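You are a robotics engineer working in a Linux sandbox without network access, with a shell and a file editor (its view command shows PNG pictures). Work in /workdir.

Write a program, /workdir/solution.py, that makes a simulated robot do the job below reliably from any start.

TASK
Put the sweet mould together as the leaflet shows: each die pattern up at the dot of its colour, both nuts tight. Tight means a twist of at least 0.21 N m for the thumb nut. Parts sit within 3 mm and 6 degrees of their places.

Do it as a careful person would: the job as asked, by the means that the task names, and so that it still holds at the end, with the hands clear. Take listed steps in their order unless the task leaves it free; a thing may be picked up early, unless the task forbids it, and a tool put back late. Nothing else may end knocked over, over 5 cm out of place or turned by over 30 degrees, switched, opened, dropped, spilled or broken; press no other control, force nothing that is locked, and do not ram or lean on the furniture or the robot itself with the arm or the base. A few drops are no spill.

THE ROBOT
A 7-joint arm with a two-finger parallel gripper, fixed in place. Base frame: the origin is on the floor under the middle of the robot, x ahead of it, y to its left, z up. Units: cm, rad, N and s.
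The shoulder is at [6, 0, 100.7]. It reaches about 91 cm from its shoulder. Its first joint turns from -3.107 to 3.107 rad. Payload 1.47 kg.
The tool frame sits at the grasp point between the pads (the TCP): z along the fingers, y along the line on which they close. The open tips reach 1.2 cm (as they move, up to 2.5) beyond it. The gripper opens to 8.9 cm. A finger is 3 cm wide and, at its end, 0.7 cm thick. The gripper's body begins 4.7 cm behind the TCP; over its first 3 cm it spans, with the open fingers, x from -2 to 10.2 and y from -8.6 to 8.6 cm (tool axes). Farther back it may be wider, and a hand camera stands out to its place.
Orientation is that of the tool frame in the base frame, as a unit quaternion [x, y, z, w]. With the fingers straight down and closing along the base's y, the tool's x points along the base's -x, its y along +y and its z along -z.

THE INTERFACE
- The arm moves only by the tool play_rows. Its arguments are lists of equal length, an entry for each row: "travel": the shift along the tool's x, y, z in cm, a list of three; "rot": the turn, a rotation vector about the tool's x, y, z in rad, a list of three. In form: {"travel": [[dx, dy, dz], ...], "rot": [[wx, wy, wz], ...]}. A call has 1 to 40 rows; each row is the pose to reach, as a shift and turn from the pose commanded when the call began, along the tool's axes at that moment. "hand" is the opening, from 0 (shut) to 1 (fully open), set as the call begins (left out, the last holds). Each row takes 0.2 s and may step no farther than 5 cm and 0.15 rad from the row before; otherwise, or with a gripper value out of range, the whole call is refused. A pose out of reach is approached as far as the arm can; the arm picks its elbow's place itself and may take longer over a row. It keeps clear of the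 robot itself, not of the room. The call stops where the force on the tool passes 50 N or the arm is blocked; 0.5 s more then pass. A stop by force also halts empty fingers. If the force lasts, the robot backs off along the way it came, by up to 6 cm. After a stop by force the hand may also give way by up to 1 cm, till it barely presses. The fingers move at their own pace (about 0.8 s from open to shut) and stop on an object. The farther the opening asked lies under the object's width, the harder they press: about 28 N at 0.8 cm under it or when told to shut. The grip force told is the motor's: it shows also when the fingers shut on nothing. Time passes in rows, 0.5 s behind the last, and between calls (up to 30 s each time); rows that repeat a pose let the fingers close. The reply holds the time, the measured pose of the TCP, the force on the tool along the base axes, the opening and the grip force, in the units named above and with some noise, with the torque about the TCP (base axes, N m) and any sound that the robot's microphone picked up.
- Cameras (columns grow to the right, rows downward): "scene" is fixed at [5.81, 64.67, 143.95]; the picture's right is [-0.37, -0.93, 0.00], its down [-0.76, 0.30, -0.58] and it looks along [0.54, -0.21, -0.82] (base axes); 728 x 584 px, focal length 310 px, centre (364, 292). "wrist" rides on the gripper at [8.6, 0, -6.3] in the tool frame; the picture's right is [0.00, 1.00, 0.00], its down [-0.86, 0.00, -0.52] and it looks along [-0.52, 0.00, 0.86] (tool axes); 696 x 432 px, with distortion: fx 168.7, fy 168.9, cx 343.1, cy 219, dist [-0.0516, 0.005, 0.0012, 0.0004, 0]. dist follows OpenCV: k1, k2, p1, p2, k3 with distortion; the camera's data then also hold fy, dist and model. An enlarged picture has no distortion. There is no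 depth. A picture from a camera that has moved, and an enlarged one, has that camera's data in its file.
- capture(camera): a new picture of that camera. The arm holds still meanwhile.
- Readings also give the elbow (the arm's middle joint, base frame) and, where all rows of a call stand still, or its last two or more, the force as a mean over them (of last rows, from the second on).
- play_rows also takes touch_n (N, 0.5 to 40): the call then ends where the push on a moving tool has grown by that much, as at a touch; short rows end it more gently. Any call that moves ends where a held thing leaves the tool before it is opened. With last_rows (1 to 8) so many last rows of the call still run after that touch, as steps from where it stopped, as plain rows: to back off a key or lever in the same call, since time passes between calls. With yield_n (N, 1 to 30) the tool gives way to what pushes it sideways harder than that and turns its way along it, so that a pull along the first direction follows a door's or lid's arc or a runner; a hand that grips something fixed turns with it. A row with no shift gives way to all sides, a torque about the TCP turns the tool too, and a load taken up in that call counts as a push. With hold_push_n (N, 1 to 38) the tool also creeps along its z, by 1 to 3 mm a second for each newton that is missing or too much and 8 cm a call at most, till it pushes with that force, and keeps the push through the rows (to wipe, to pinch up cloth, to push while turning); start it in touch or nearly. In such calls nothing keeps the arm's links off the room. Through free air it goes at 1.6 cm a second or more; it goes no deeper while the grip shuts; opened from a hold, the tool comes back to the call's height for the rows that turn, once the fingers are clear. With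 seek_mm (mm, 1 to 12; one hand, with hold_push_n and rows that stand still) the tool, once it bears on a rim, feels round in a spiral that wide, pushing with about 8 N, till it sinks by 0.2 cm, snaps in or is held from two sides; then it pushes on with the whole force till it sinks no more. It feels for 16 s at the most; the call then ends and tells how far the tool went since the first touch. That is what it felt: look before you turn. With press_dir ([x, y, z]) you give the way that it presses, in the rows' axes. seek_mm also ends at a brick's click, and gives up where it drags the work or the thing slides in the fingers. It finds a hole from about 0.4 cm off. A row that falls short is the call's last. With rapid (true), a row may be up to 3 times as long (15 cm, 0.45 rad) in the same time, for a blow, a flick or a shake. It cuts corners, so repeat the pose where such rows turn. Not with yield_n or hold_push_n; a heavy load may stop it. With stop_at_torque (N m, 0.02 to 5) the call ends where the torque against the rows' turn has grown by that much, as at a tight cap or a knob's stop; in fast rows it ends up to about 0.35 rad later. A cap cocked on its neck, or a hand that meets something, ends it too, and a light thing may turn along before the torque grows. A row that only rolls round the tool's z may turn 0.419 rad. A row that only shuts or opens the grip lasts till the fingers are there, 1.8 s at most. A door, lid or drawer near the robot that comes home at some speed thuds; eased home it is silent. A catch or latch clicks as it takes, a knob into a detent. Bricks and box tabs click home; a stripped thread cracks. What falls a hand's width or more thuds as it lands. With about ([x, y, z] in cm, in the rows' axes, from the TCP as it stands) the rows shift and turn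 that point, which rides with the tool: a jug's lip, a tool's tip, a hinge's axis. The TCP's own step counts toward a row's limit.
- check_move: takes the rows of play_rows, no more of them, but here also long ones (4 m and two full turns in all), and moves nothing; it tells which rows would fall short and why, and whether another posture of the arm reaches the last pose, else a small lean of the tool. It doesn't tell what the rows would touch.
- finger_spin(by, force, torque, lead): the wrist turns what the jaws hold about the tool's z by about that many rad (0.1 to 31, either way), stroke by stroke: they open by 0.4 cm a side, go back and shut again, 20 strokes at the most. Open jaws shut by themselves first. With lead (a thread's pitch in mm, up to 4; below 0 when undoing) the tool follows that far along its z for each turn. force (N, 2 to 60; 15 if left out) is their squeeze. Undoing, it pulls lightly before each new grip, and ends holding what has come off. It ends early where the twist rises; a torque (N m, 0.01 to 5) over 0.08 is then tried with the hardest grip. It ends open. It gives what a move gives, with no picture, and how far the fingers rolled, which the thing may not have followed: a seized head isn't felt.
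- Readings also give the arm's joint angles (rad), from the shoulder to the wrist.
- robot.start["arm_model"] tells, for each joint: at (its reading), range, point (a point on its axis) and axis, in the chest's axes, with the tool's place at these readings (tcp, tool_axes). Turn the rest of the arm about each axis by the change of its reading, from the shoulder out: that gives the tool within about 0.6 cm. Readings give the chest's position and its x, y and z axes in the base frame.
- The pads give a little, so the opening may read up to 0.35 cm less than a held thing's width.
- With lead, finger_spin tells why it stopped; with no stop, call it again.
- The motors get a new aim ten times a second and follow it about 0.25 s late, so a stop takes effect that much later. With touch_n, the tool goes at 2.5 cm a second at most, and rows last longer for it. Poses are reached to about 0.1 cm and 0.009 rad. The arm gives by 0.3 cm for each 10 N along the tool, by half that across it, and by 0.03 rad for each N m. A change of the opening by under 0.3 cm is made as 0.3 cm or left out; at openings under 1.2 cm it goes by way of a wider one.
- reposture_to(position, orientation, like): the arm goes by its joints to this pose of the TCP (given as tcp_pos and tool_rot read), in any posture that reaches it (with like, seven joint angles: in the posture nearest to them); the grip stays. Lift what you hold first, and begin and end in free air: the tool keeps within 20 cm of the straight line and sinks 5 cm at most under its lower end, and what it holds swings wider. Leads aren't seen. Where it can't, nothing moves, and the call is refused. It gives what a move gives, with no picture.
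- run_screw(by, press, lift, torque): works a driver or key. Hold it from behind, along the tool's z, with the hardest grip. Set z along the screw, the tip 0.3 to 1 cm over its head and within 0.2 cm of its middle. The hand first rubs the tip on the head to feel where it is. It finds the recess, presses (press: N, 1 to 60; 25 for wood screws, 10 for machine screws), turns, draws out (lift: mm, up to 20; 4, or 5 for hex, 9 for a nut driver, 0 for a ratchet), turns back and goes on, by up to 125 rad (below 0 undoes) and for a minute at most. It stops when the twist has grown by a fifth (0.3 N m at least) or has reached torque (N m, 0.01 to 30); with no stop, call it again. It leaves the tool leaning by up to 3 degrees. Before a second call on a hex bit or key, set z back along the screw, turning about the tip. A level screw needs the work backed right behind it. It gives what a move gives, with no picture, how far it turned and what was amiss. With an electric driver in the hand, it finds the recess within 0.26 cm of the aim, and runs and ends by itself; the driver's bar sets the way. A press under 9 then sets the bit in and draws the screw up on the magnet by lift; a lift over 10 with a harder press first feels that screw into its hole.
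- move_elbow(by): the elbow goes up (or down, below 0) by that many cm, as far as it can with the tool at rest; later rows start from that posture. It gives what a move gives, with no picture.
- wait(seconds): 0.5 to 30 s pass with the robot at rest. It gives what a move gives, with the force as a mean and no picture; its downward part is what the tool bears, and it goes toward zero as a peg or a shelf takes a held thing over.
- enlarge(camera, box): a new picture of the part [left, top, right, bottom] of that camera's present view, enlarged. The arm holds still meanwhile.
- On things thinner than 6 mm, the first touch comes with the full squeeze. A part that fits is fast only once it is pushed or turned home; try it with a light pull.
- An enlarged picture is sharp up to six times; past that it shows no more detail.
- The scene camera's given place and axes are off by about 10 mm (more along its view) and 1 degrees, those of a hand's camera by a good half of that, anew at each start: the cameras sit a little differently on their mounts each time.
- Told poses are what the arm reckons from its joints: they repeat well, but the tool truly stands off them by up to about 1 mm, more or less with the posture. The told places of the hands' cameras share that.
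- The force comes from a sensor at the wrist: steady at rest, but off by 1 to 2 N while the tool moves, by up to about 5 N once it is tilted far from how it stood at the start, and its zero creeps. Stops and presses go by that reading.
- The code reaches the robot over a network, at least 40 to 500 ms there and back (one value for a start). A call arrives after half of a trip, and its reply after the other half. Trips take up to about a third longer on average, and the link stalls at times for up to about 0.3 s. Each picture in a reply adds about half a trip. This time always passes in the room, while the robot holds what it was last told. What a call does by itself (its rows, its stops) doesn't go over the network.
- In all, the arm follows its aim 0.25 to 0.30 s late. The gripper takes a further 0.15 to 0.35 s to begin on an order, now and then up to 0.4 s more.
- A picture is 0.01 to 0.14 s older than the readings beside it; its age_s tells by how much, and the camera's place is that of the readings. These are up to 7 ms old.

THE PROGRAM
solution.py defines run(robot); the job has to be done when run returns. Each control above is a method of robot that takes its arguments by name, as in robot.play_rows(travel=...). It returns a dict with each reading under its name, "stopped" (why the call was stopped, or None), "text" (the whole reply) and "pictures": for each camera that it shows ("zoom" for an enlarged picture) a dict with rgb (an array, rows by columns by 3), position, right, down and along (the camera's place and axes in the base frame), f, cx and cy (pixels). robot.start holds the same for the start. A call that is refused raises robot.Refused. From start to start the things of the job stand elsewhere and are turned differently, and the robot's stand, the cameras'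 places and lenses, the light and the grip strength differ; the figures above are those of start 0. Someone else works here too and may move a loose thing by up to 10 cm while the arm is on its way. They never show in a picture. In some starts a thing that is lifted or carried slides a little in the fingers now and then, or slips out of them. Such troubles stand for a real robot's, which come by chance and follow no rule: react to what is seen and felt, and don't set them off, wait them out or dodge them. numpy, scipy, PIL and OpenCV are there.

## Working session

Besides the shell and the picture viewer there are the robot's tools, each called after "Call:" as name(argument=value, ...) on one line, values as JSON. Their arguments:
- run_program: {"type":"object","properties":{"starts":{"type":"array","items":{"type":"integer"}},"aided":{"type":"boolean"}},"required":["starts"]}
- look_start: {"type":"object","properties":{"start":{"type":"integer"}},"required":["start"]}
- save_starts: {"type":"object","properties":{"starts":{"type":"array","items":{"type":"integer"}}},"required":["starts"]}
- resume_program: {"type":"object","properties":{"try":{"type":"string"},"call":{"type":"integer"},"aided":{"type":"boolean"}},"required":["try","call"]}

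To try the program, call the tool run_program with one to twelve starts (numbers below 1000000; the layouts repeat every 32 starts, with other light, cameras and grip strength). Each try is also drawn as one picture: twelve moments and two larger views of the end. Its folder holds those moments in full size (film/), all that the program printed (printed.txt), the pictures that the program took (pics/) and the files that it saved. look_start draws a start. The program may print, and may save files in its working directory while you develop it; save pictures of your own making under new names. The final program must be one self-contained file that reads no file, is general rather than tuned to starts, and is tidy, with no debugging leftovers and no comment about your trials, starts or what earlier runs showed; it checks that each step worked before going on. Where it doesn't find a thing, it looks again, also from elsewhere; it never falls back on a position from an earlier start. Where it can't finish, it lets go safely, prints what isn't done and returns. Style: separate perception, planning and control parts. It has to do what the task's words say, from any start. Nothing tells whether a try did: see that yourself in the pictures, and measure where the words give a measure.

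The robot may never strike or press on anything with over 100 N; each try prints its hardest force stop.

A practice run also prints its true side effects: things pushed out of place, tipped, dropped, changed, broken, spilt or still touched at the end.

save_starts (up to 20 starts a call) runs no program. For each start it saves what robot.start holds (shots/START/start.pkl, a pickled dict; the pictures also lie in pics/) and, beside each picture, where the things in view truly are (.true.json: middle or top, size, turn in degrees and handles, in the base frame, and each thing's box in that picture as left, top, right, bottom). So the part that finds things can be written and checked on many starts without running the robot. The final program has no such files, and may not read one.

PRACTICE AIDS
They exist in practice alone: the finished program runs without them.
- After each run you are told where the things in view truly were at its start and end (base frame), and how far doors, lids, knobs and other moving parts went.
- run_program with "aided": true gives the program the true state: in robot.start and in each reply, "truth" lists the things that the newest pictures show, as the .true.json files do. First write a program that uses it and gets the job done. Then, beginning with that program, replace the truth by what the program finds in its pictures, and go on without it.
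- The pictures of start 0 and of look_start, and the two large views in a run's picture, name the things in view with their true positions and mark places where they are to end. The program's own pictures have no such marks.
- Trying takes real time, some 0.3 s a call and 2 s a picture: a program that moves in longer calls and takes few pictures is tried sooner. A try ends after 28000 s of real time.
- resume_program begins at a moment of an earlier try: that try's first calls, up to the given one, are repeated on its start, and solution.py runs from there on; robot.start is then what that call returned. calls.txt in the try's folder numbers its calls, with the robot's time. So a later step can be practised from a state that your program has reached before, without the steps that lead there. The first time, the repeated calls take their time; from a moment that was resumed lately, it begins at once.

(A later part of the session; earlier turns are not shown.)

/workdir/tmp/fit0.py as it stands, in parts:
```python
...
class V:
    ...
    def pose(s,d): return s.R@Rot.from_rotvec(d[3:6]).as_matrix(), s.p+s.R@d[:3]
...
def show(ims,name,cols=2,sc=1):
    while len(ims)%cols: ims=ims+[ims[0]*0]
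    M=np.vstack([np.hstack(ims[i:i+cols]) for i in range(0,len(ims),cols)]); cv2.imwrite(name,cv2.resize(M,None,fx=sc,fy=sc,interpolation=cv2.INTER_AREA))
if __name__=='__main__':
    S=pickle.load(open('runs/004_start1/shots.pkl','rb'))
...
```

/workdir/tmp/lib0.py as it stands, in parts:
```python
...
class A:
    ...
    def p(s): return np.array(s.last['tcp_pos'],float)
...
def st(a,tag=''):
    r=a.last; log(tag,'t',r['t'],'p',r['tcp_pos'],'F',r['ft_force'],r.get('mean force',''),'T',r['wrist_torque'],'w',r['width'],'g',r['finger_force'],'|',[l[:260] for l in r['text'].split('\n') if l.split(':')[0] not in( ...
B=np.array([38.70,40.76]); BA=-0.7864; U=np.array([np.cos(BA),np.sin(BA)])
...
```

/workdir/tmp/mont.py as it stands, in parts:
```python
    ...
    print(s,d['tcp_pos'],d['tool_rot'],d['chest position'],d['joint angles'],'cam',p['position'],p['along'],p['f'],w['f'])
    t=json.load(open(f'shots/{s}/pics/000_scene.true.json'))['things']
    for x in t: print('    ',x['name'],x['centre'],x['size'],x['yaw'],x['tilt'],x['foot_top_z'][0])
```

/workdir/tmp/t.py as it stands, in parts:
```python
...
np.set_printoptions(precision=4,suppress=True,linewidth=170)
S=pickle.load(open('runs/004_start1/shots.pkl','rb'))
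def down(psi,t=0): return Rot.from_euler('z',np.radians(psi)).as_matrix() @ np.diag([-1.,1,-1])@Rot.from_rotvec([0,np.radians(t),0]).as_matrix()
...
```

```bash
mkdir -p /workdir/src; cd /workdir; cat > src/a_geometry.py <<'E'
"""Puts the sugar sweet mould together: dies, plate, thumb nuts, pushers.

Lengths are in cm and angles in rad. The file has five parts: geometry (poses
and the shapes of the kit and the hand), perception (fitting those shapes to
pictures), planning (grasps and paths), control (the arm) and the job itself.
"""
import itertools

import cv2
import numpy as np
from scipy.spatial.transform import Rotation

# =============================================================================
# Geometry
# =============================================================================

UP = np.array([0.0, 0.0, 1.0])


def turn(rotvec):
    return Rotation.from_rotvec(rotvec).as_matrix()


def unit(v):
    return v / np.linalg.norm(v, axis=-1, keepdims=True)


def wrap(angle, period=2 * np.pi):
    return (angle + period / 2) % period - period / 2


def heading(v):
    return np.arctan2(v[1], v[0])


class Pose:
    """A frame: its origin p and its axes, the columns of R."""

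    def __init__(self, p, R=np.eye(3)):
        self.p, self.R = np.array(p, float), np.array(R, float)

    def __mul__(self, other):
        return Pose(self.apply(other.p), self.R @ other.R)

    def apply(self, points):
        return np.asarray(points) @ self.R.T + self.p

    def undo(self, points):
        return (points - self.p) @ self.R

    def inverse(self):
        return Pose(-self.R.T @ self.p, self.R.T)

    def moved(self, shift, rotvec=(0, 0, 0)):
        """Shifted, and turned about its own origin, along the outer axes."""
        return Pose(self.p + shift, turn(rotvec) @ self.R)

    @property
    def yaw(self):
        return heading(self.R[:, 0])

    @property
    def lean(self):
        return np.arccos(np.clip(self.R[2, 2], -1, 1))


# An edge is an array of samples, each a point followed by the tangent there.

def circle(x, z, radius, y=0.0):
    angles = np.linspace(0, 2 * np.pi, int(14 + 14 * radius), endpoint=False)
    cos, sin, zero = np.cos(angles), np.sin(angles), 0 * angles
    return np.column_stack([x + radius * cos, y + radius * sin, z + zero, -sin, cos, zero])


def segment(start, end, spacing=0.5):
    start, end = np.array(start, float), np.array(end, float)
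    count = max(3, int(np.linalg.norm(end - start) / spacing))
    points = start + np.outer((np.arange(count) + 0.5) / count, end - start)
    return np.hstack([points, np.tile(unit(end - start), (count, 1))])


def rectangle(half_x, half_y, z):
    corners = [(-half_x, -half_y, z), (half_x, -half_y, z), (half_x, half_y, z), (-half_x, half_y, z)]
    return np.vstack([segment(a, b) for a, b in zip(corners, corners[1:] + corners[:1])])


def flanks(x, radius, low, high, eye):
    """The two outline edges of an upright cylinder, as seen from eye."""
    offset = eye[:2] - (x, 0)
    half = np.arccos(min(1.0, radius / max(np.linalg.norm(offset), 1e-6)))
    feet = [(x + radius * np.cos(a), radius * np.sin(a)) for a in heading(offset) + np.array([half, -half])]
    return np.vstack([segment((*foot, low), (*foot, high), 0.3) for foot in feet])


class Turned:
    """A round part, standing on its origin; profile and rims are (radius, z) pairs."""

    def __init__(self, profile, rims, bore=0.0):
        self.radii, self.heights = np.array(profile, float).T
        self.heights = self.heights + 1e-6 * np.arange(len(profile))
        self.rims, self.bore = rims, bore
        self.radius, self.height = self.radii.max(), profile[-1][1]
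        levels = np.linspace(0, self.height, int(self.height / 0.4) + 2)
        self.skin = np.vstack([circle(0, z, self.radius_at(z))[:, :3] for z in levels]
                              + [circle(0, self.height, self.radii[-1] / 2)[:, :3]])

    def radius_at(self, z):
        return np.interp(z, self.heights, self.radii, left=0, right=0)

    def contains(self, points):
        radius = np.hypot(points[..., 0], points[..., 1])
        return (radius < self.radius_at(points[..., 2]) - 0.01) & (radius >= self.bore)

    def edges(self, eye):
        walls = [flanks(0, self.radii[k], self.heights[k], self.heights[k + 1], eye)
                 for k in range(len(self.radii) - 1) if self.radii[k] == self.radii[k + 1]]
        return np.vstack([circle(0, z, radius) for radius, z in self.rims] + walls)


class Block:
    """A board lying on its origin, with holes (x, radius, chamfer, depth), studs and dots."""

    def __init__(self, half_x, half_y, height, holes, studs=(), dots=()):
        self.half_x, self.half_y, self.height = half_x, half_y, height
        self.holes, self.studs = holes, studs
        self.radius = np.hypot(half_x, half_y)
        self.top_edges = np.vstack(
            [rectangle(half_x, half_y, height)]
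            + [circle(x, height, radius + chamfer) for x, radius, chamfer, _ in holes]
            + [circle(x, height - chamfer, radius) for x, radius, chamfer, _ in holes]
            + [circle(x, height, DOT_RADIUS, DOT_Y) for x in dots]
            + [circle(x, height + STUD_HEIGHT, STUD_RADIUS - 0.1) for x in studs])
        face = np.array([(x, y, height) for x in np.linspace(-half_x, half_x, 36)
                         for y in np.linspace(-half_y, half_y, 9)])
        self.skin = np.vstack(
            [face[self.contains(face * (0.99, 0.99, 0.8))]]
            + [rectangle(half_x, half_y, z)[:, :3] for z in (0, height / 2, height)]
            + [circle(x, height + z, STUD_RADIUS)[::3, :3] for x in studs for z in np.linspace(0, STUD_HEIGHT, 8)])

    def contains(self, points):
        x, y, z = np.moveaxis(points, -1, 0)
        inside = (abs(x) < self.half_x) & (abs(y) < self.half_y) & (z > 0) & (z < self.height)
        for middle, radius, chamfer, depth in self.holes:
            mouth = np.maximum(z - self.height + chamfer, 0)
            inside &= (np.hypot(x - middle, y) > radius + mouth + 0.01) | (z < self.height - depth)
        for middle in self.studs:
            inside |= (np.hypot(x - middle, y) < STUD_RADIUS - 0.01) & (z > 0) & (z < self.height + STUD_HEIGHT)
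        return inside

    def edges(self, eye):
        top = self.height + STUD_HEIGHT
        return np.vstack([self.top_edges] + [flanks(x, STUD_RADIUS, top - 2.5, top - 0.1, eye) for x in self.studs])


class Sheet:
    """A card that stands on its lower edge, the x axis, and leans back towards +y."""

    def __init__(self, half_x, length, lean):
        self.half_x, self.length = half_x, length
        self.slope = np.array([0, np.sin(lean), np.cos(lean)])
        self.radius, self.height = np.hypot(half_x, length), length * np.cos(lean)
        self.skin = np.array([(x, 0, 0) + s * self.slope for x in np.linspace(-half_x, half_x, 36)
                              for s in np.linspace(0, length, 26)])

    def contains(self, points):
        x, y, z = np.moveaxis(points, -1, 0)
        behind = y - z * self.slope[1] / self.slope[2]
        return (abs(x) < self.half_x) & (z > 0) & (z < self.height) & (behind > 0.05) & (behind < 4)

    def edges(self, eye):
        left, right = np.array([-self.half_x, 0, 0]), np.array([self.half_x, 0, 0])
        return np.vstack([segment(left, right, 1.0)] + [segment(end, end + 16 * self.slope, 1.0) for end in (left, right)])


POCKETS, POCKET_DEPTH = (-5.5, 0.0, 5.5), 1.2
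STUDS, STUD_RADIUS, STUD_HEIGHT = (-10.5, 10.5), 0.4, 4.6
DOT_Y, DOT_RADIUS = -3.69, 0.65
HOLE_RADIUS = 1.86

BASE = Block(12.5, 4.6, 2.8, [(x, 1.82, 0.15, POCKET_DEPTH) for x in POCKETS], STUDS, POCKETS)
PLATE = Block(12.5, 2.7, 3.0, [(x, HOLE_RADIUS, 0.2, 3.1) for x in POCKETS] + [(x, 0.45, 0.2, 3.1) for x in STUDS])
DIE = Turned([(1.68, 0), (1.8, 0.12), (1.8, 2.68), (1.68, 2.8)], [(1.8, 0.12), (1.8, 2.68), (1.68, 2.8)])
NUT = Turned([(0.8, 0), (0.8, 0.5), (1.48, 0.5), (1.48, 1.7), (1.42, 1.8)], [(1.47, 0.55), (1.425, 1.8), (0.43, 1.8)], 0.44)
PUSHER = Turned([(1.7, 0), (1.8, 0.1), (1.8, 1.7), (0.8, 1.7), (0.8, 3.4), (1.2, 3.8), (1.2, 5.2), (0.9, 5.5)],
                [(1.8, 0.1), (1.8, 1.7), (1.2, 3.8), (1.2, 5.2), (0.9, 5.5)])
LEAFLET = Sheet(21.0, 29.7, 0.47)


class Thing:
    """A shape at a pose. Dies also have a colour; score tells how well a picture showed it."""

    def __init__(self, shape, pose, colour=None):
        self.shape, self.pose, self.colour, self.score = shape, pose, colour, 0.0

    def at(self, pose):
        return Thing(self.shape, pose, self.colour)

    @property
    def middle(self):
        return self.pose.apply(self.shape.height / 2 * UP)

    @property
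    def skin(self):
        return self.pose.apply(self.shape.skin)

    def contains(self, points):
        return self.shape.contains(self.pose.undo(points))


FULL_OPENING = 8.88
FINGER_HALF_WIDTH, FINGER_THICKNESS = 1.5, 0.72


def tip_reach(opening):
    """How far the finger tips stand beyond the TCP; they swing on links."""
    return np.sqrt(5.5 ** 2 - (opening / 2 - 0.9) ** 2) - 2.97


def finger_boxes(opening):
    """Both fingers, from tip to knuckle, as (low, high) corners in the tool frame."""
    inner, tip = opening / 2, tip_reach(opening)
    right = [((-FINGER_HALF_WIDTH, inner, tip - 1.7), (FINGER_HALF_WIDTH, inner + FINGER_THICKNESS, tip)),
             ((-FINGER_HALF_WIDTH, inner, tip - 5.0), (FINGER_HALF_WIDTH, inner + 1.3, tip - 1.7)),
             ((-1.8, inner, tip - 6.5), (1.8, inner + 2.6, tip - 4.6)),
             ((-1.8, inner, -8.0), (1.8, inner + 4.2, tip - 6.0))]
    return np.array(right + [((x0, -y1, z0), (x1, -y0, z1)) for (x0, y0, z0), (x1, y1, z1) in right])


BODY_BOXES = np.array([((-2.5, -5.5, -8.0), (2.5, 5.5, -4.7)),      # palm
                       ((-4.5, -6.0, -16.0), (4.5, 6.0, -7.7)),     # housing
                       ((2.0, -2.2, -11.0), (10.5, 2.2, -4.7)),     # camera and its bracket
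                       ((-8.0, -2.2, -12.0), (-2.0, 2.2, -7.7)),    # box at the back
                       ((-7.0, -7.0, -32.0), (7.0, 7.0, -16.0))])   # wrist


def box_corners(boxes):
    picks = np.array(list(itertools.product((0, 1), repeat=3)))
    return boxes[:, picks, np.arange(3)]

E
cat > src/b_perception.py <<'E'

# =============================================================================
# Perception
# =============================================================================

HUES = {"pink": 350.0, "yellow": 48.0, "green": 85.0}
OVERHEAD_SCALE = 10.0           # pixels per cm on the table
GOOD_SCORE = 0.45               # the least outline score of a thing that is there


class View:
    """A picture without distortion. Its camera stands at told * mount."""

    def __init__(self, rgb, told, focal, centre, valid, mount=Pose((0, 0, 0))):
        self.image = cv2.GaussianBlur(rgb.astype(np.float32), (0, 0), 0.7)
        self.told, self.focal, self.centre = told, focal, np.array(centre, float)
        self.valid, self.mount = valid, mount
        self._field = None

    @property
    def camera(self):
        return self.told * self.mount

    def project(self, points):
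        local = self.camera.undo(points)
        return local[..., :2] / np.maximum(local[..., 2:], 0.3) * self.focal + self.centre

    def on_level(self, pixels, z):
        """The points at height z that these pixels show."""
        flat = (np.asarray(pixels, float) - self.centre) / self.focal
        rays = np.concatenate([flat, np.ones_like(flat[..., :1])], -1) @ self.camera.R.T
        return self.camera.p + rays * (z - self.camera.p[2]) / np.minimum(rays[..., 2:], -0.05)

    def read(self, layer, pixels):
        """The values of a layer at these pixels, zero outside the picture."""
        u, v = np.moveaxis(np.rint(pixels).astype(int), -1, 0)
        height, width = self.valid.shape
        inside = (u >= 0) & (u < width) & (v >= 0) & (v < height)
        return layer[np.clip(v, 0, height - 1), np.clip(u, 0, width - 1)] * inside

    def shows(self, points):
        return self.read(self.valid, self.project(points))

    def scale_at(self, point):
        return self.focal / max(self.camera.undo(point)[2], 1.0)

    def blank_out(self, corners):
        """Marks the convex bodies with these corners as hiding the scene."""
        mask = np.zeros(self.valid.shape, np.uint8)
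        for body in corners:
            cv2.fillConvexPoly(mask, cv2.convexHull(np.rint(self.project(body)).astype(np.int32)), 1)
        self.valid = self.valid & (mask == 0)

    def shrunk(self, factor):
        if factor > 0.9:
            return self
        image, valid = (cv2.resize(layer, None, fx=factor, fy=factor, interpolation=cv2.INTER_AREA)
                        for layer in (self.image, self.valid.astype(np.float32)))
        return View(image, self.told, self.focal * factor, (self.centre + 0.5) * factor - 0.5, valid > 0.99, self.mount)

    @property
    def field(self):
        """Edge direction as a complex number of twice its angle; near 1 in size on any clear edge."""
        if self._field is None:
            light = cv2.GaussianBlur(self.image.mean(2), (0, 0), 3)[..., None] + 30
            gradient = (cv2.Scharr(self.image, -1, 1, 0) + 1j * cv2.Scharr(self.image, -1, 0, 1)) / (32 * light)
            doubled = -(gradient ** 2).sum(2)
            self._field = (doubled / (abs(doubled) + 0.03 ** 2) * self.valid).astype(np.complex64)
        return self._field


def overhead(views, table_z, middle, half_size):
    """Stitches views taken from one place into a view straight down from there."""
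    eye = views[0].camera.p
    pixels = int(2 * half_size * OVERHEAD_SCALE)
    centre = pixels / 2 + (eye[:2] - middle[:2]) * (1, -1) * OVERHEAD_SCALE
    total, weights = np.zeros((pixels, pixels, 3), np.float32), np.zeros((pixels, pixels), np.float32)
    frame = View(total[:1, :1], Pose(eye, np.diag([1, -1, -1])), (eye[2] - table_z) * OVERHEAD_SCALE, centre, None)
    for view in views:
        view = view.shrunk(1.5 * OVERHEAD_SCALE / view.scale_at(np.array([*middle[:2], table_z])))
        lens = [np.array([[v.focal, 0, v.centre[0]], [0, v.focal, v.centre[1]], [0, 0, 1]]) for v in (view, frame)]
        warp = lens[0] @ view.camera.R.T @ frame.camera.R @ np.linalg.inv(lens[1])
        weight = cv2.distanceTransform(np.pad(view.valid, 1).astype(np.uint8), cv2.DIST_L2, 3)[1:-1, 1:-1] ** 2
        image, weight = (cv2.warpPerspective(layer, warp, (pixels, pixels), flags=cv2.WARP_INVERSE_MAP | cv2.INTER_LINEAR)
                         for layer in (view.image, weight))
        steps = np.arange(pixels)
        weight *= warp[2, 0] * steps + warp[2, 1] * steps[:, None] + warp[2, 2] > 0
        total += image * weight[..., None]
        weights += weight
    valid = cv2.erode((weights > 1).astype(np.uint8), np.ones((7, 7))) > 0
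    return View(total / np.maximum(weights, 1e-3)[..., None], frame.told, frame.focal, centre, valid)


def hidden(points, eye, things):
    """Which points have one of the things between them and the eye."""
    rays = points[:, None] + np.geomspace(0.06, 14, 44)[:, None] * unit(eye - points)[:, None]
    blocked = np.zeros(len(points), bool)
    for thing in things:
        if np.linalg.norm(points - thing.middle, axis=1).min() < thing.shape.radius + 14:
            blocked |= thing.contains(rays).any(1)
    return blocked


def visible_edges(thing, view, others=()):
    """The points and tangents of the thing's edges that face the camera and aren't covered."""
    eye = view.camera.p
    edges = thing.shape.edges(thing.pose.undo(eye))
    points, tangents = thing.pose.apply(edges[:, :3]), edges[:, 3:] @ thing.pose.R.T
    free = ~hidden(points, eye, [thing, *others])
    return points[free], tangents[free]


def outline_score(view, points, tangents):
    """From about 0 to 1: how well the picture's edges run along these (over the last but one axis)."""
    pixels = view.project(points)
    along = view.project(points + 0.02 * tangents) - pixels
    along = along[..., 0] - 1j * along[..., 1]
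    agreement = (view.read(view.field, pixels) * (along / (abs(along) + 1e-9)) ** 2).real
    return agreement.sum(-1) / np.maximum(view.read(view.valid, pixels).sum(-1), 0.5 * points.shape[-2] + 1)


def rate(thing, view, others=()):
    view = view.shrunk(2 * OVERHEAD_SCALE / view.scale_at(thing.middle))
    thing.score = float(outline_score(view, *visible_edges(thing, view, others)))
    return thing.score


def snap(thing, view, shifts, others=()):
    """Moves the thing by whichever of the shifts suits the picture best."""
    view = view.shrunk(OVERHEAD_SCALE / view.scale_at(thing.middle))
    points, tangents = visible_edges(thing, view, others)
    scores = outline_score(view, points + shifts[:, None], tangents)
    thing.pose = thing.pose.moved(shifts[scores.argmax()])


def shift_grid(axis_a, axis_b, reach, step=0.1):
    steps = np.arange(-reach, reach + step / 2, step)
    return np.array([a * np.asarray(axis_a) + b * np.asarray(axis_b) for a in steps for b in steps])


def nearest_edges(view, pixels, normals, reach):
    """For each pixel, the offset along its normal to a clear edge close by, and a weight."""
    offsets = np.arange(-reach - 1, reach + 1.01, 0.5)
    lines = pixels[:, None] + offsets[:, None] * normals[:, None]
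    sideways = normals[:, None, ::-1] * (1, -1)
    profiles = np.mean([cv2.remap(view.image, (lines + k * sideways).astype(np.float32), None, cv2.INTER_CUBIC,
                                  borderMode=cv2.BORDER_REPLICATE) for k in (-1.5, 0, 1.5)], axis=0)
    slope, offsets = np.linalg.norm(profiles[:, 2:] - profiles[:, :-2], axis=2), offsets[1:-1]
    peaks = (slope[:, 1:-1] >= slope[:, 2:]) & (slope[:, 1:-1] > slope[:, :-2])
    merit = peaks * np.sqrt(slope[:, 1:-1]) * np.exp(-(offsets[1:-1] / reach) ** 2)
    rows, best = np.arange(len(pixels)), merit.argmax(1) + 1
    before, peak, after = (slope[rows, best + k] for k in (-1, 0, 1))
    found = offsets[best] + np.clip(0.25 * (before - after) / np.minimum(before - 2 * peak + after, -1e-6), -0.5, 0.5)
    usable = peaks.any(1) & view.read(view.valid, pixels + found[:, None] * normals)
    return found, usable * np.clip((peak - 1.5) / 8, 0, 1)


def edge_equations(thing, view, others, reach):
    """Pixel errors of the thing's edges, their weights, and their rates of change with
    the thing's pose (shift, turn) and the camera's (shift, turn, along its own axes)."""
    points, tangents = visible_edges(thing, view, others)
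    shown = view.shows(points)
    points, tangents = points[shown], tangents[shown]
    if not len(points):
        return np.zeros(0), np.zeros(0), np.zeros((0, 12))
    pixels = view.project(points)
    along = view.project(points + 0.02 * tangents) - pixels
    normals = unit(along[:, ::-1] * (1, -1) + 1e-9)
    errors, weights = nearest_edges(view, pixels, normals, max(1.5, reach * view.scale_at(thing.middle)))
    local = view.camera.undo(points)
    rates = np.column_stack([normals, -(normals * local[:, :2]).sum(1) / local[:, 2]]) * view.focal / local[:, 2:]
    outer = rates @ view.camera.R.T
    return errors, weights, np.hstack([outer, np.cross(points - thing.middle, outer), -rates, -np.cross(local, rates)])


ON_TABLE = np.diag([1.0, 1.0, 0, 0, 0, 0.05])
UPRIGHT = np.diag([1.0, 1.0, 1.0, 0, 0, 0.05])
FREE = np.diag([0.5, 0.5, 0.5, 0.1, 0.1, 0.05])
MOUNT_PLAY = np.diag([0.3, 0.3, 0.3, 0.01, 0.01, 0.01])


def fit(thing, views, play, others=(), reaches=(0.2, 0.1, 0.06, 0.04), mount_play=np.zeros((6, 6))):
    """Refines the thing's pose, and with mount_play the camera's mount, on the pictures' edges.
    The columns of play are the shifts and turns that are to be expected."""
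    basis = np.block([[play, np.zeros((6, 6))], [np.zeros((6, 6)), mount_play]])
    done = np.zeros(12)
    for reach in reaches:
        errors, weights, rates = map(np.concatenate, zip(*(edge_equations(thing, v, others, reach) for v in views)))
        rates, step = rates @ basis, np.zeros(12)
        tolerance = max(0.5, 0.3 * reach * max(view.scale_at(thing.middle) for view in views))
        for _ in range(6):
            weighted = rates.T * weights / (tolerance ** 2 + (errors - rates @ step) ** 2)
            step = np.linalg.solve(weighted @ rates + np.eye(12), weighted @ errors - done)
        done += step
        change = basis @ step
        middle = thing.middle + change[:3]
        thing.pose = thing.pose.moved(0, change[3:6])
        thing.pose = thing.pose.moved(middle - thing.middle)
        for view in views:
            view.mount = view.mount * Pose(change[6:9], turn(change[9:]))


def ring_map(top, radius, z, table_z):
    """Over the table's pixels in an overhead view: how clear a level circle at height z above each is."""
    growth = (top.camera.p[2] - table_z) / (top.camera.p[2] - z)
    size = radius * growth * OVERHEAD_SCALE
    v, u = np.mgrid[-int(size) - 3:int(size) + 4, -int(size) - 3:int(size) + 4]
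    band = np.exp(-((np.hypot(u, v) - size) / 1.0) ** 2)
    kernel = -band * np.exp(2j * np.arctan2(v, u)) / band.sum()
    response = cv2.filter2D(top.field.real.copy(), -1, kernel.real) + cv2.filter2D(top.field.imag.copy(), -1, kernel.imag)
    scaling = np.column_stack([np.eye(2) / growth, top.centre * (1 - 1 / growth)])
    return cv2.warpAffine(response, scaling, response.shape[::-1])


def peaks_of(response, top, table_z, least, most):
    rows, columns = np.nonzero((response >= cv2.dilate(response, np.ones((9, 9)))) & (response > least))
    order = np.argsort(-response[rows, columns])[:most]
    return top.on_level(np.column_stack([columns, rows])[order], table_z)


def find_block(shape, top, table_z, others=()):
    """The best match for the base or the plate, lying flat, in an overhead view."""
    rings = ring_map(top, 1.95, table_z + shape.height - 0.1, table_z)
    rotations = turn(np.outer(np.arange(0, 2 * np.pi, 0.02), UP))
    points, tangents = (np.einsum("aij,nj->ani", rotations, part) for part in np.hsplit(shape.top_edges[::2], 2))
    matches = []
    for spot in peaks_of(rings, top, table_z, 0.15, 25):
        for hole in POCKETS:
            middles = spot - hole * rotations[:, :, 0]
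            scores = outline_score(top, points + middles[:, None], tangents)
            matches.append((scores.max(), Thing(shape, Pose(middles[scores.argmax()], rotations[scores.argmax()]))))
    things = [thing for _, thing in sorted(matches, key=lambda match: -match[0])[:4]]
    for thing in things:
        fit(thing, [top], ON_TABLE + np.diag([0, 0, 0.3 * (shape is BASE), 0, 0, 0]), others, (0.4, 0.25, 0.15))
        rate(thing, top, others)
    things = [thing for thing in things if thing.score > GOOD_SCORE and not overlaps(thing, others)]
    return max(things, key=lambda thing: thing.score, default=None)


def overlaps(thing, others):
    core = thing.middle + 0.7 * (thing.skin - thing.middle)
    return any(other.contains(core).mean() > 0.1 or np.linalg.norm(other.middle - thing.middle) < 1.5
               for other in others)


def colour_at(view, points):
    """Hue in degrees and saturation at these points, or None if they don't show."""
    pixels = view.project(points)[view.shows(points)]
    if len(pixels) < 3:
        return None
    rgb = np.median([view.read(view.image[..., k], pixels) for k in range(3)], axis=1)
    return cv2.cvtColor(np.float32(rgb / 255)[None, None], cv2.COLOR_RGB2HSV)[0, 0, :2]


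def hue_error(hue, colour):
    return abs(wrap(hue - HUES[colour], 360))


def die_colour(die, view):
    """The colour of a die, or None if what stands there has none of the dies' colours."""
    points = die.pose.apply(DIE.skin)
    sample = colour_at(view, points[~hidden(points, view.camera.p, [die])])
    if sample is None:
        return None
    colour = min(HUES, key=lambda name: hue_error(sample[0], name))
    plain_wood = colour == "yellow" and (sample[0] < 36 or sample[1] < 0.5)
    return None if plain_wood or sample[1] < 0.12 or hue_error(sample[0], colour) > 25 else colour


def dot_colours(base, views):
    """The colours of the dots, pocket by pocket."""
    samples = [[colour_at(view, base.pose.apply(circle(x, BASE.height, DOT_RADIUS / 2, DOT_Y)[:, :3]))
                for view in views] for x in POCKETS]
    return min(itertools.permutations(HUES), key=lambda order: sum(
        hue_error(sample[0], colour) for colour, dot in zip(order, samples) for sample in dot if sample is not None))


CUES = {DIE: [(1.75, 2.75)], NUT: [(1.44, 1.8), (0.43, 1.8)], PUSHER: [(1.8, 1.7), (1.2, 5.2), (0.9, 5.5)]}


def find_round_parts(top, table_z, others):
    """The dies, nuts and pushers that stand on the table in an overhead view."""
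    matches = []
    for shape, cues in CUES.items():
        response = np.mean([ring_map(top, radius, table_z + z, table_z) for radius, z in cues], axis=0)
        for spot in peaks_of(response, top, table_z, 0.2, 25):
            thing = Thing(shape, Pose(spot))
            if overlaps(thing, others):
                continue
            fit(thing, [top], ON_TABLE, others, (0.2, 0.12))
            if shape is DIE:
                thing.colour = die_colour(thing, top)
            if rate(thing, top, others) > GOOD_SCORE and (shape is not DIE or thing.colour):
                matches.append(thing)
    found = []
    for thing in sorted(matches, key=lambda match: -match.score):
        if not overlaps(thing, found):
            found.append(thing)
    return found


def find_leaflet(top, base, others):
    """The leaflet that stands behind the base, told from the wood by its paler colour."""
    paleness = cv2.GaussianBlur(top.image[..., 2] / (top.image[..., 0] + 1), (0, 0), 3)
    outline = LEAFLET.edges(None)[::2, :3]
    inwards = np.where(outline[:, 2:] < 1e-6, LEAFLET.slope, -np.sign(outline[:, :1]) * (1, 0, 0))
    spots = base.pose.apply([(x, y, 0) for x in np.arange(-30, 30, 1.0) for y in np.arange(3, 36, 0.7)])
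    best = 0.0, None
    for yaw in base.pose.yaw + np.arange(-0.6, 0.6, 0.04):
        rotation = turn(yaw * UP)
        inner, outer = (top.project(spots[:, None] + (outline + side * inwards) @ rotation.T) for side in (0.6, -0.8))
        contrast = np.clip(top.read(paleness, inner) - top.read(paleness, outer), -0.15, 0.15)
        scores = (contrast * top.read(top.valid, inner) * top.read(top.valid, outer)).mean(1)
        if scores.max() > best[0]:
            best = scores.max(), Thing(LEAFLET, Pose(spots[scores.argmax()], rotation))
    if best[0] < 0.05:
        return None
    fit(best[1], [top], ON_TABLE, others, (0.7, 0.4, 0.2))
    rate(best[1], top, others)
    return best[1]

E
cat > tmp/off.py <<'E'
import pickle,glob,json,time,sys,numpy as np,cv2
exec(open('src/a_geometry.py').read()+open('src/b_perception.py').read())
np.set_printoptions(precision=2,suppress=True,linewidth=170)
def mkview(z,w=0.):
    R=Rotation.from_matrix(np.array([z['right'],z['down'],z['along']]).T).as_matrix()
    v=View(z['rgb'],Pose(z['position'],R),z['f'],(z['cx']-.5,z['cy']-.5),np.ones(z['rgb'].shape[:2],bool))
    v.blank_out(Pose(z['tcp'],z['R']).apply(box_corners(np.vstack([finger_boxes(w),BODY_BOXES[:1]]))))
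    return v
def draw(top,things):
    im=np.clip(top.image[:,:,::-1]*(.4+.6*top.valid[...,None]),0,255).astype(np.uint8)
    for t in things:
        for u in top.project(visible_edges(t,top)[0]): cv2.circle(im,(int(u[0]),int(u[1])),1,(255,0,0),-1)
        u=top.project(t.middle); cv2.putText(im,'%.2f'%t.score,(int(u[0])+20,int(u[1])),0,.7,(0,0,255),2)
    return im
NAME={DIE:'die',NUT:'nut',PUSHER:'pusher',PLATE:'plate',BASE:'base',LEAFLET:'leaflet'}
if __name__=='__main__':
  GOOD_SCORE=.3
  for d in sorted(glob.glob('runs/01[12]_*')):
    s=int(d.split('start')[1]); S=pickle.load(open(d+'/shots.pkl','rb')); T=json.load(open(f'shots/{s}/pics/000_scene.true.json'))['things']
    for k in range(3):
        t0=time.time(); vs=[mkview(z) for z in S[4*k:4*k+4]]; c=vs[0].camera.p
        top=overhead(vs,74,c+8*unit(c*[1,1,0]),60); b=find_block(BASE,top,74)
        if b is None: print(s,k,'no base'); continue
        z=b.pose.p[2]; top=overhead(vs,z,c+8*unit(c*[1,1,0]),60)
        l=find_leaflet(top,b,[b]); oth=[b]+([l] if l else []); p=find_block(PLATE,top,z,oth); oth+=[p] if p else []
        r=find_round_parts(top,z,oth); out=''; miss=[t['name'] for t in T if t['name'][:5] not in('bambo',) and 'leaf' not in t['name']]
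        for t in r+([p] if p else []):
            m=[x for x in T if NAME[t.shape] in x['name'] and (t.colour or '') in x['name'] and np.linalg.norm(t.pose.p[:2]-x['centre'][:2])<1.8]
            if m and m[0]['name'] in miss: miss.remove(m[0]['name'])
            out+=' %s%s%.2f'%('' if m else '!!',NAME[t.shape][:2],t.score)
        print(s,k,'b%.2f z%.1f'%(b.score,z),''.join(c[0] for c in dot_colours(b,vs)),'l%.2f'%l.score if l else 'NOLEAF',out,'| miss',','.join(m[:2] for m in miss),'%.0fs'%(time.time()-t0))
        cv2.imwrite(f'tmp/top_{s}_{k}.png',draw(top,oth+r))
E
python3 tmp/off.py
```

```text
0 0 b0.85 z75.0 pgy l0.96  nu0.93 nu0.89 !!di0.88 pu0.71 pu0.67 pu0.67 !!di0.60 !!pu0.39 !!nu0.36 !!nu0.30 !!nu0.30 pl0.89 | miss pi,gr,ye 4s
0 1 b0.88 z74.3 pgy l0.83  nu0.89 !!di0.88 nu0.87 di0.86 pu0.71 pu0.69 pu0.56 !!nu0.38 !!pu0.36 !!pu0.35 !!nu0.35 !!pu0.34 !!nu0.34 pl0.93 | miss pi,gr 4s
0 2 b0.85 z74.9 pgy l0.95  nu0.92 nu0.91 !!di0.86 pu0.71 pu0.69 pu0.68 !!di0.54 !!nu0.43 !!pu0.39 !!nu0.30 pl0.89 | miss pi,gr,ye 4s
1 0 b0.81 z73.6 pgy l0.85  nu0.92 di0.91 di0.87 nu0.86 pu0.75 pu0.72 pu0.70 !!pu0.50 !!nu0.48 !!pu0.45 !!pu0.38 !!nu0.35 !!pu0.31 pl0.90 | miss gr 4s
1 1 b0.87 z73.7 pgy l0.91  di0.92 nu0.88 di0.87 nu0.83 pu0.74 pu0.68 pu0.68 !!pu0.65 !!pu0.55 !!nu0.39 !!pu0.38 !!pu0.34 pl0.93 | miss gr 4s
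1 2 b0.83 z73.3 pgy l0.88  nu0.93 !!di0.87 di0.87 di0.83 pu0.74 pu0.67 !!di0.66 pu0.57 !!di0.51 !!nu0.46 pl0.92 | miss gr,th 4s
10 0 b0.88 z73.8 pgy l0.93  di0.92 !!di0.90 di0.89 nu0.89 pu0.79 pu0.78 pu0.73 !!nu0.46 pu0.38 !!nu0.37 !!nu0.35 !!nu0.32 !!nu0.30 pl0.92 | miss gr,th 4s
10 1 b0.89 z73.8 pgy l0.93  di0.92 !!di0.90 nu0.88 pu0.78 pu0.75 pu0.71 !!nu0.45 !!nu0.41 !!nu0.38 !!pu0.36 pu0.36 !!nu0.34 !!nu0.34 pl0.92 | miss pi,gr,th 4s
10 2 b0.84 z73.0 pgy l0.97  !!di0.88 nu0.85 di0.85 di0.82 pu0.71 pu0.66 pu0.65 !!di0.63 !!nu0.41 !!di0.41 !!nu0.36 !!pu0.32 pl0.92 | miss gr,th 3s
12 0 b0.80 z74.1 pgy l0.95  nu0.93 nu0.92 di0.84 pu0.74 pu0.72 !!di0.64 pu0.56 !!nu0.46 !!pu0.39 !!nu0.37 !!nu0.35 !!nu0.32 pl0.93 | miss pi,gr 4s
12 1 b0.88 z73.3 pgy l0.88  di0.93 !!di0.87 di0.86 nu0.85 nu0.85 pu0.75 pu0.73 pu0.73 !!nu0.48 !!nu0.37 !!nu0.36 !!pu0.35 !!pu0.32 pl0.94 | miss gr 4s
12 2 b0.83 z73.9 pgy l0.87  nu0.94 nu0.91 di0.89 pu0.73 pu0.73 !!di0.67 pu0.66 !!di0.48 !!nu0.39 !!nu0.37 !!nu0.35 !!pu0.30 pl0.93 | miss pi,gr 4s
13 0 b0.86 z75.0 pgy l0.93  di0.89 di0.89 !!di0.87 nu0.83 nu0.81 pu0.72 pu0.72 !!pu0.50 !!nu0.46 !!nu0.44 !!pu0.30 pl0.93 | miss gr,wo 4s
13 1 b0.87 z75.0 pgy l0.95  di0.89 di0.89 !!di0.87 nu0.82 pu0.75 pu0.72 !!pu0.53 !!nu0.41 !!nu0.38 !!nu0.34 pl0.93 | miss gr,wo,th 4s
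13 2 b0.86 z74.0 pgy l0.91  nu0.87 !!di0.86 di0.86 nu0.83 di0.80 pu0.71 pu0.70 pu0.68 !!di0.63 !!di0.44 !!pu0.36 !!nu0.36 !!nu0.32 !!pu0.32 pl0.90 | miss gr 4s
14 0 b0.84 z74.4 pgy l0.85  nu0.90 !!di0.88 nu0.87 di0.84 pu0.74 pu0.73 pu0.67 !!nu0.41 !!pu0.39 !!pu0.39 !!nu0.37 !!nu0.31 pl0.91 | miss gr,ye 3s
14 1 b0.88 z74.6 pgy l0.84  di0.89 !!di0.88 nu0.86 pu0.77 pu0.75 !!nu0.49 !!nu0.45 !!nu0.40 !!pu0.35 pl0.91 | miss gr,ye,wo,th 3s
14 2 b0.84 z74.3 pgy l0.84  nu0.97 !!di0.88 nu0.86 di0.85 pu0.76 pu0.75 pu0.68 !!di0.66 !!nu0.42 !!pu0.40 !!pu0.34 !!pu0.32 !!nu0.30 pl0.91 | miss gr,ye 3s
2 0 b0.80 z73.4 pgy l0.90  nu0.98 nu0.91 pu0.77 pu0.74 pu0.73 !!di0.59 !!nu0.52 !!nu0.44 !!nu0.41 !!nu0.40 !!nu0.39 !!nu0.36 !!nu0.35 pl0.91 | miss pi,gr,ye 4s
2 1 b0.89 z75.0 pgy l0.99  di0.93 !!di0.90 di0.88 nu0.83 pu0.78 pu0.74 !!nu0.43 !!nu0.43 !!nu0.32 !!pu0.31 !!pu0.30 pl0.92 | miss gr,wo,th 3s
2 2 b0.86 z73.9 pgy l0.78  !!di0.90 di0.89 nu0.89 nu0.89 di0.85 pu0.79 pu0.75 pu0.70 !!di0.58 !!nu0.38 !!pu0.35 !!pu0.31 pl0.93 | miss gr 3s
3 0 b0.85 z74.7 pgy l0.93  !!di0.91 di0.90 di0.86 nu0.85 pu0.78 pu0.78 !!di0.68 pu0.67 !!nu0.44 !!nu0.37 !!pu0.30 pl0.92 | miss gr,th 4s
3 1 b0.89 z75.0 pgy l0.99  di0.92 nu0.90 di0.90 !!di0.89 pu0.81 pu0.81 !!nu0.47 !!nu0.45 !!nu0.45 !!pu0.38 !!pu0.31 pl0.94 | miss gr,wo,th 4s
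3 2 b0.86 z74.7 pgy l0.92  !!di0.91 di0.91 nu0.87 di0.87 pu0.80 pu0.78 pu0.69 !!di0.67 !!nu0.44 !!di0.34 !!nu0.32 !!pu0.32 pl0.92 | miss gr,th 4s
4 0 b0.81 z73.6 pgy l0.85  nu0.96 nu0.93 di0.88 !!di0.88 di0.82 pu0.79 pu0.72 pu0.65 !!di0.51 !!nu0.36 !!nu0.34 pl0.91 | miss gr 4s
4 1 b0.89 z74.4 pgy l0.99  di0.89 !!di0.89 di0.89 nu0.84 pu0.73 !!nu0.40 !!nu0.36 pl0.93 | miss gr,wo,wo,th 5s
4 2 b0.86 z73.7 pgy l0.82  nu0.90 nu0.90 di0.90 !!di0.88 di0.85 pu0.73 pu0.72 pu0.66 !!di0.64 !!pu0.43 !!nu0.36 !!nu0.36 pl0.93 | miss gr 4s
5 0 b0.83 z74.8 pgy l0.89  nu0.97 !!di0.87 nu0.86 di0.84 di0.79 pu0.71 pu0.69 !!nu0.68 !!nu0.44 !!nu0.44 !!nu0.39 !!pu0.32 !!nu0.32 pl0.92 | miss gr,wo 4s
5 1 b0.86 z74.4 pgy l0.91  di0.91 di0.87 nu0.86 !!di0.86 nu0.86 pu0.73 pu0.71 pu0.70 !!nu0.34 !!pu0.32 !!pu0.31 nu0.31 !!pu0.31 pl0.93 | miss gr 4s
5 2 b0.82 z74.8 pgy l0.89  nu0.98 nu0.88 !!di0.87 di0.83 di0.79 pu0.69 pu0.68 !!nu0.63 !!pu0.46 !!di0.43 !!nu0.36 !!nu0.33 !!nu0.33 !!nu0.31 pl0.92 | miss gr,wo 4s
6 0 b0.88 z74.5 pgy l0.94  di0.94 di0.90 !!di0.87 pu0.77 pl0.92 | miss gr,wo,wo,th,th 4s
6 1 b0.86 z74.6 pgy l0.88  di0.93 di0.88 nu0.88 !!di0.86 pu0.74 !!pu0.39 !!nu0.38 !!pu0.35 !!nu0.34 pl0.93 | miss gr,wo,wo,th 4s
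6 2 b0.85 z74.5 pgy l0.87  nu0.92 !!di0.89 di0.86 di0.83 pu0.77 !!di0.66 pu0.63 pu0.52 !!nu0.43 !!pu0.36 !!nu0.33 pl0.89 | miss gr,th 4s
7 0 b0.85 z74.4 pgy l0.91  nu0.97 nu0.92 !!di0.88 di0.87 di0.83 pu0.75 pu0.70 !!di0.70 pu0.68 !!di0.40 !!nu0.38 !!nu0.30 pl0.92 | miss gr 5s
7 1 b0.87 z74.0 pgy l0.97  di0.97 di0.93 di0.89 nu0.84 nu0.83 pu0.79 pu0.78 !!nu0.45 !!nu0.42 !!nu0.37 !!pu0.31 !!nu0.31 pl0.94 | miss wo 3s
7 2 b0.85 z74.4 pgy l0.91  di0.89 di0.87 nu0.85 di0.85 nu0.83 pu0.73 pu0.71 !!di0.69 pu0.63 !!nu0.36 !!di0.35 pl0.93 | miss  4s
8 0 b0.87 z74.2 pgy l0.89  di0.91 !!di0.90 nu0.88 nu0.88 pu0.73 pu0.70 pu0.69 !!pu0.50 !!nu0.45 !!nu0.37 !!pu0.36 !!pu0.32 pl0.93 | miss gr,ye 4s
8 1 b0.88 z74.2 pgy l0.86  di0.90 !!di0.90 nu0.88 nu0.85 pu0.72 pu0.70 pu0.69 !!pu0.49 !!pu0.35 !!pu0.34 !!nu0.30 pl0.92 | miss gr,ye 4s
8 2 b0.86 z74.7 pgy l0.90  nu0.93 nu0.89 !!di0.84 di0.80 pu0.69 pu0.68 pu0.63 !!nu0.52 !!pu0.46 !!nu0.39 !!nu0.37 !!nu0.33 !!nu0.33 !!nu0.31 !!nu0.30 pl0.92 | miss gr,ye 4s
```

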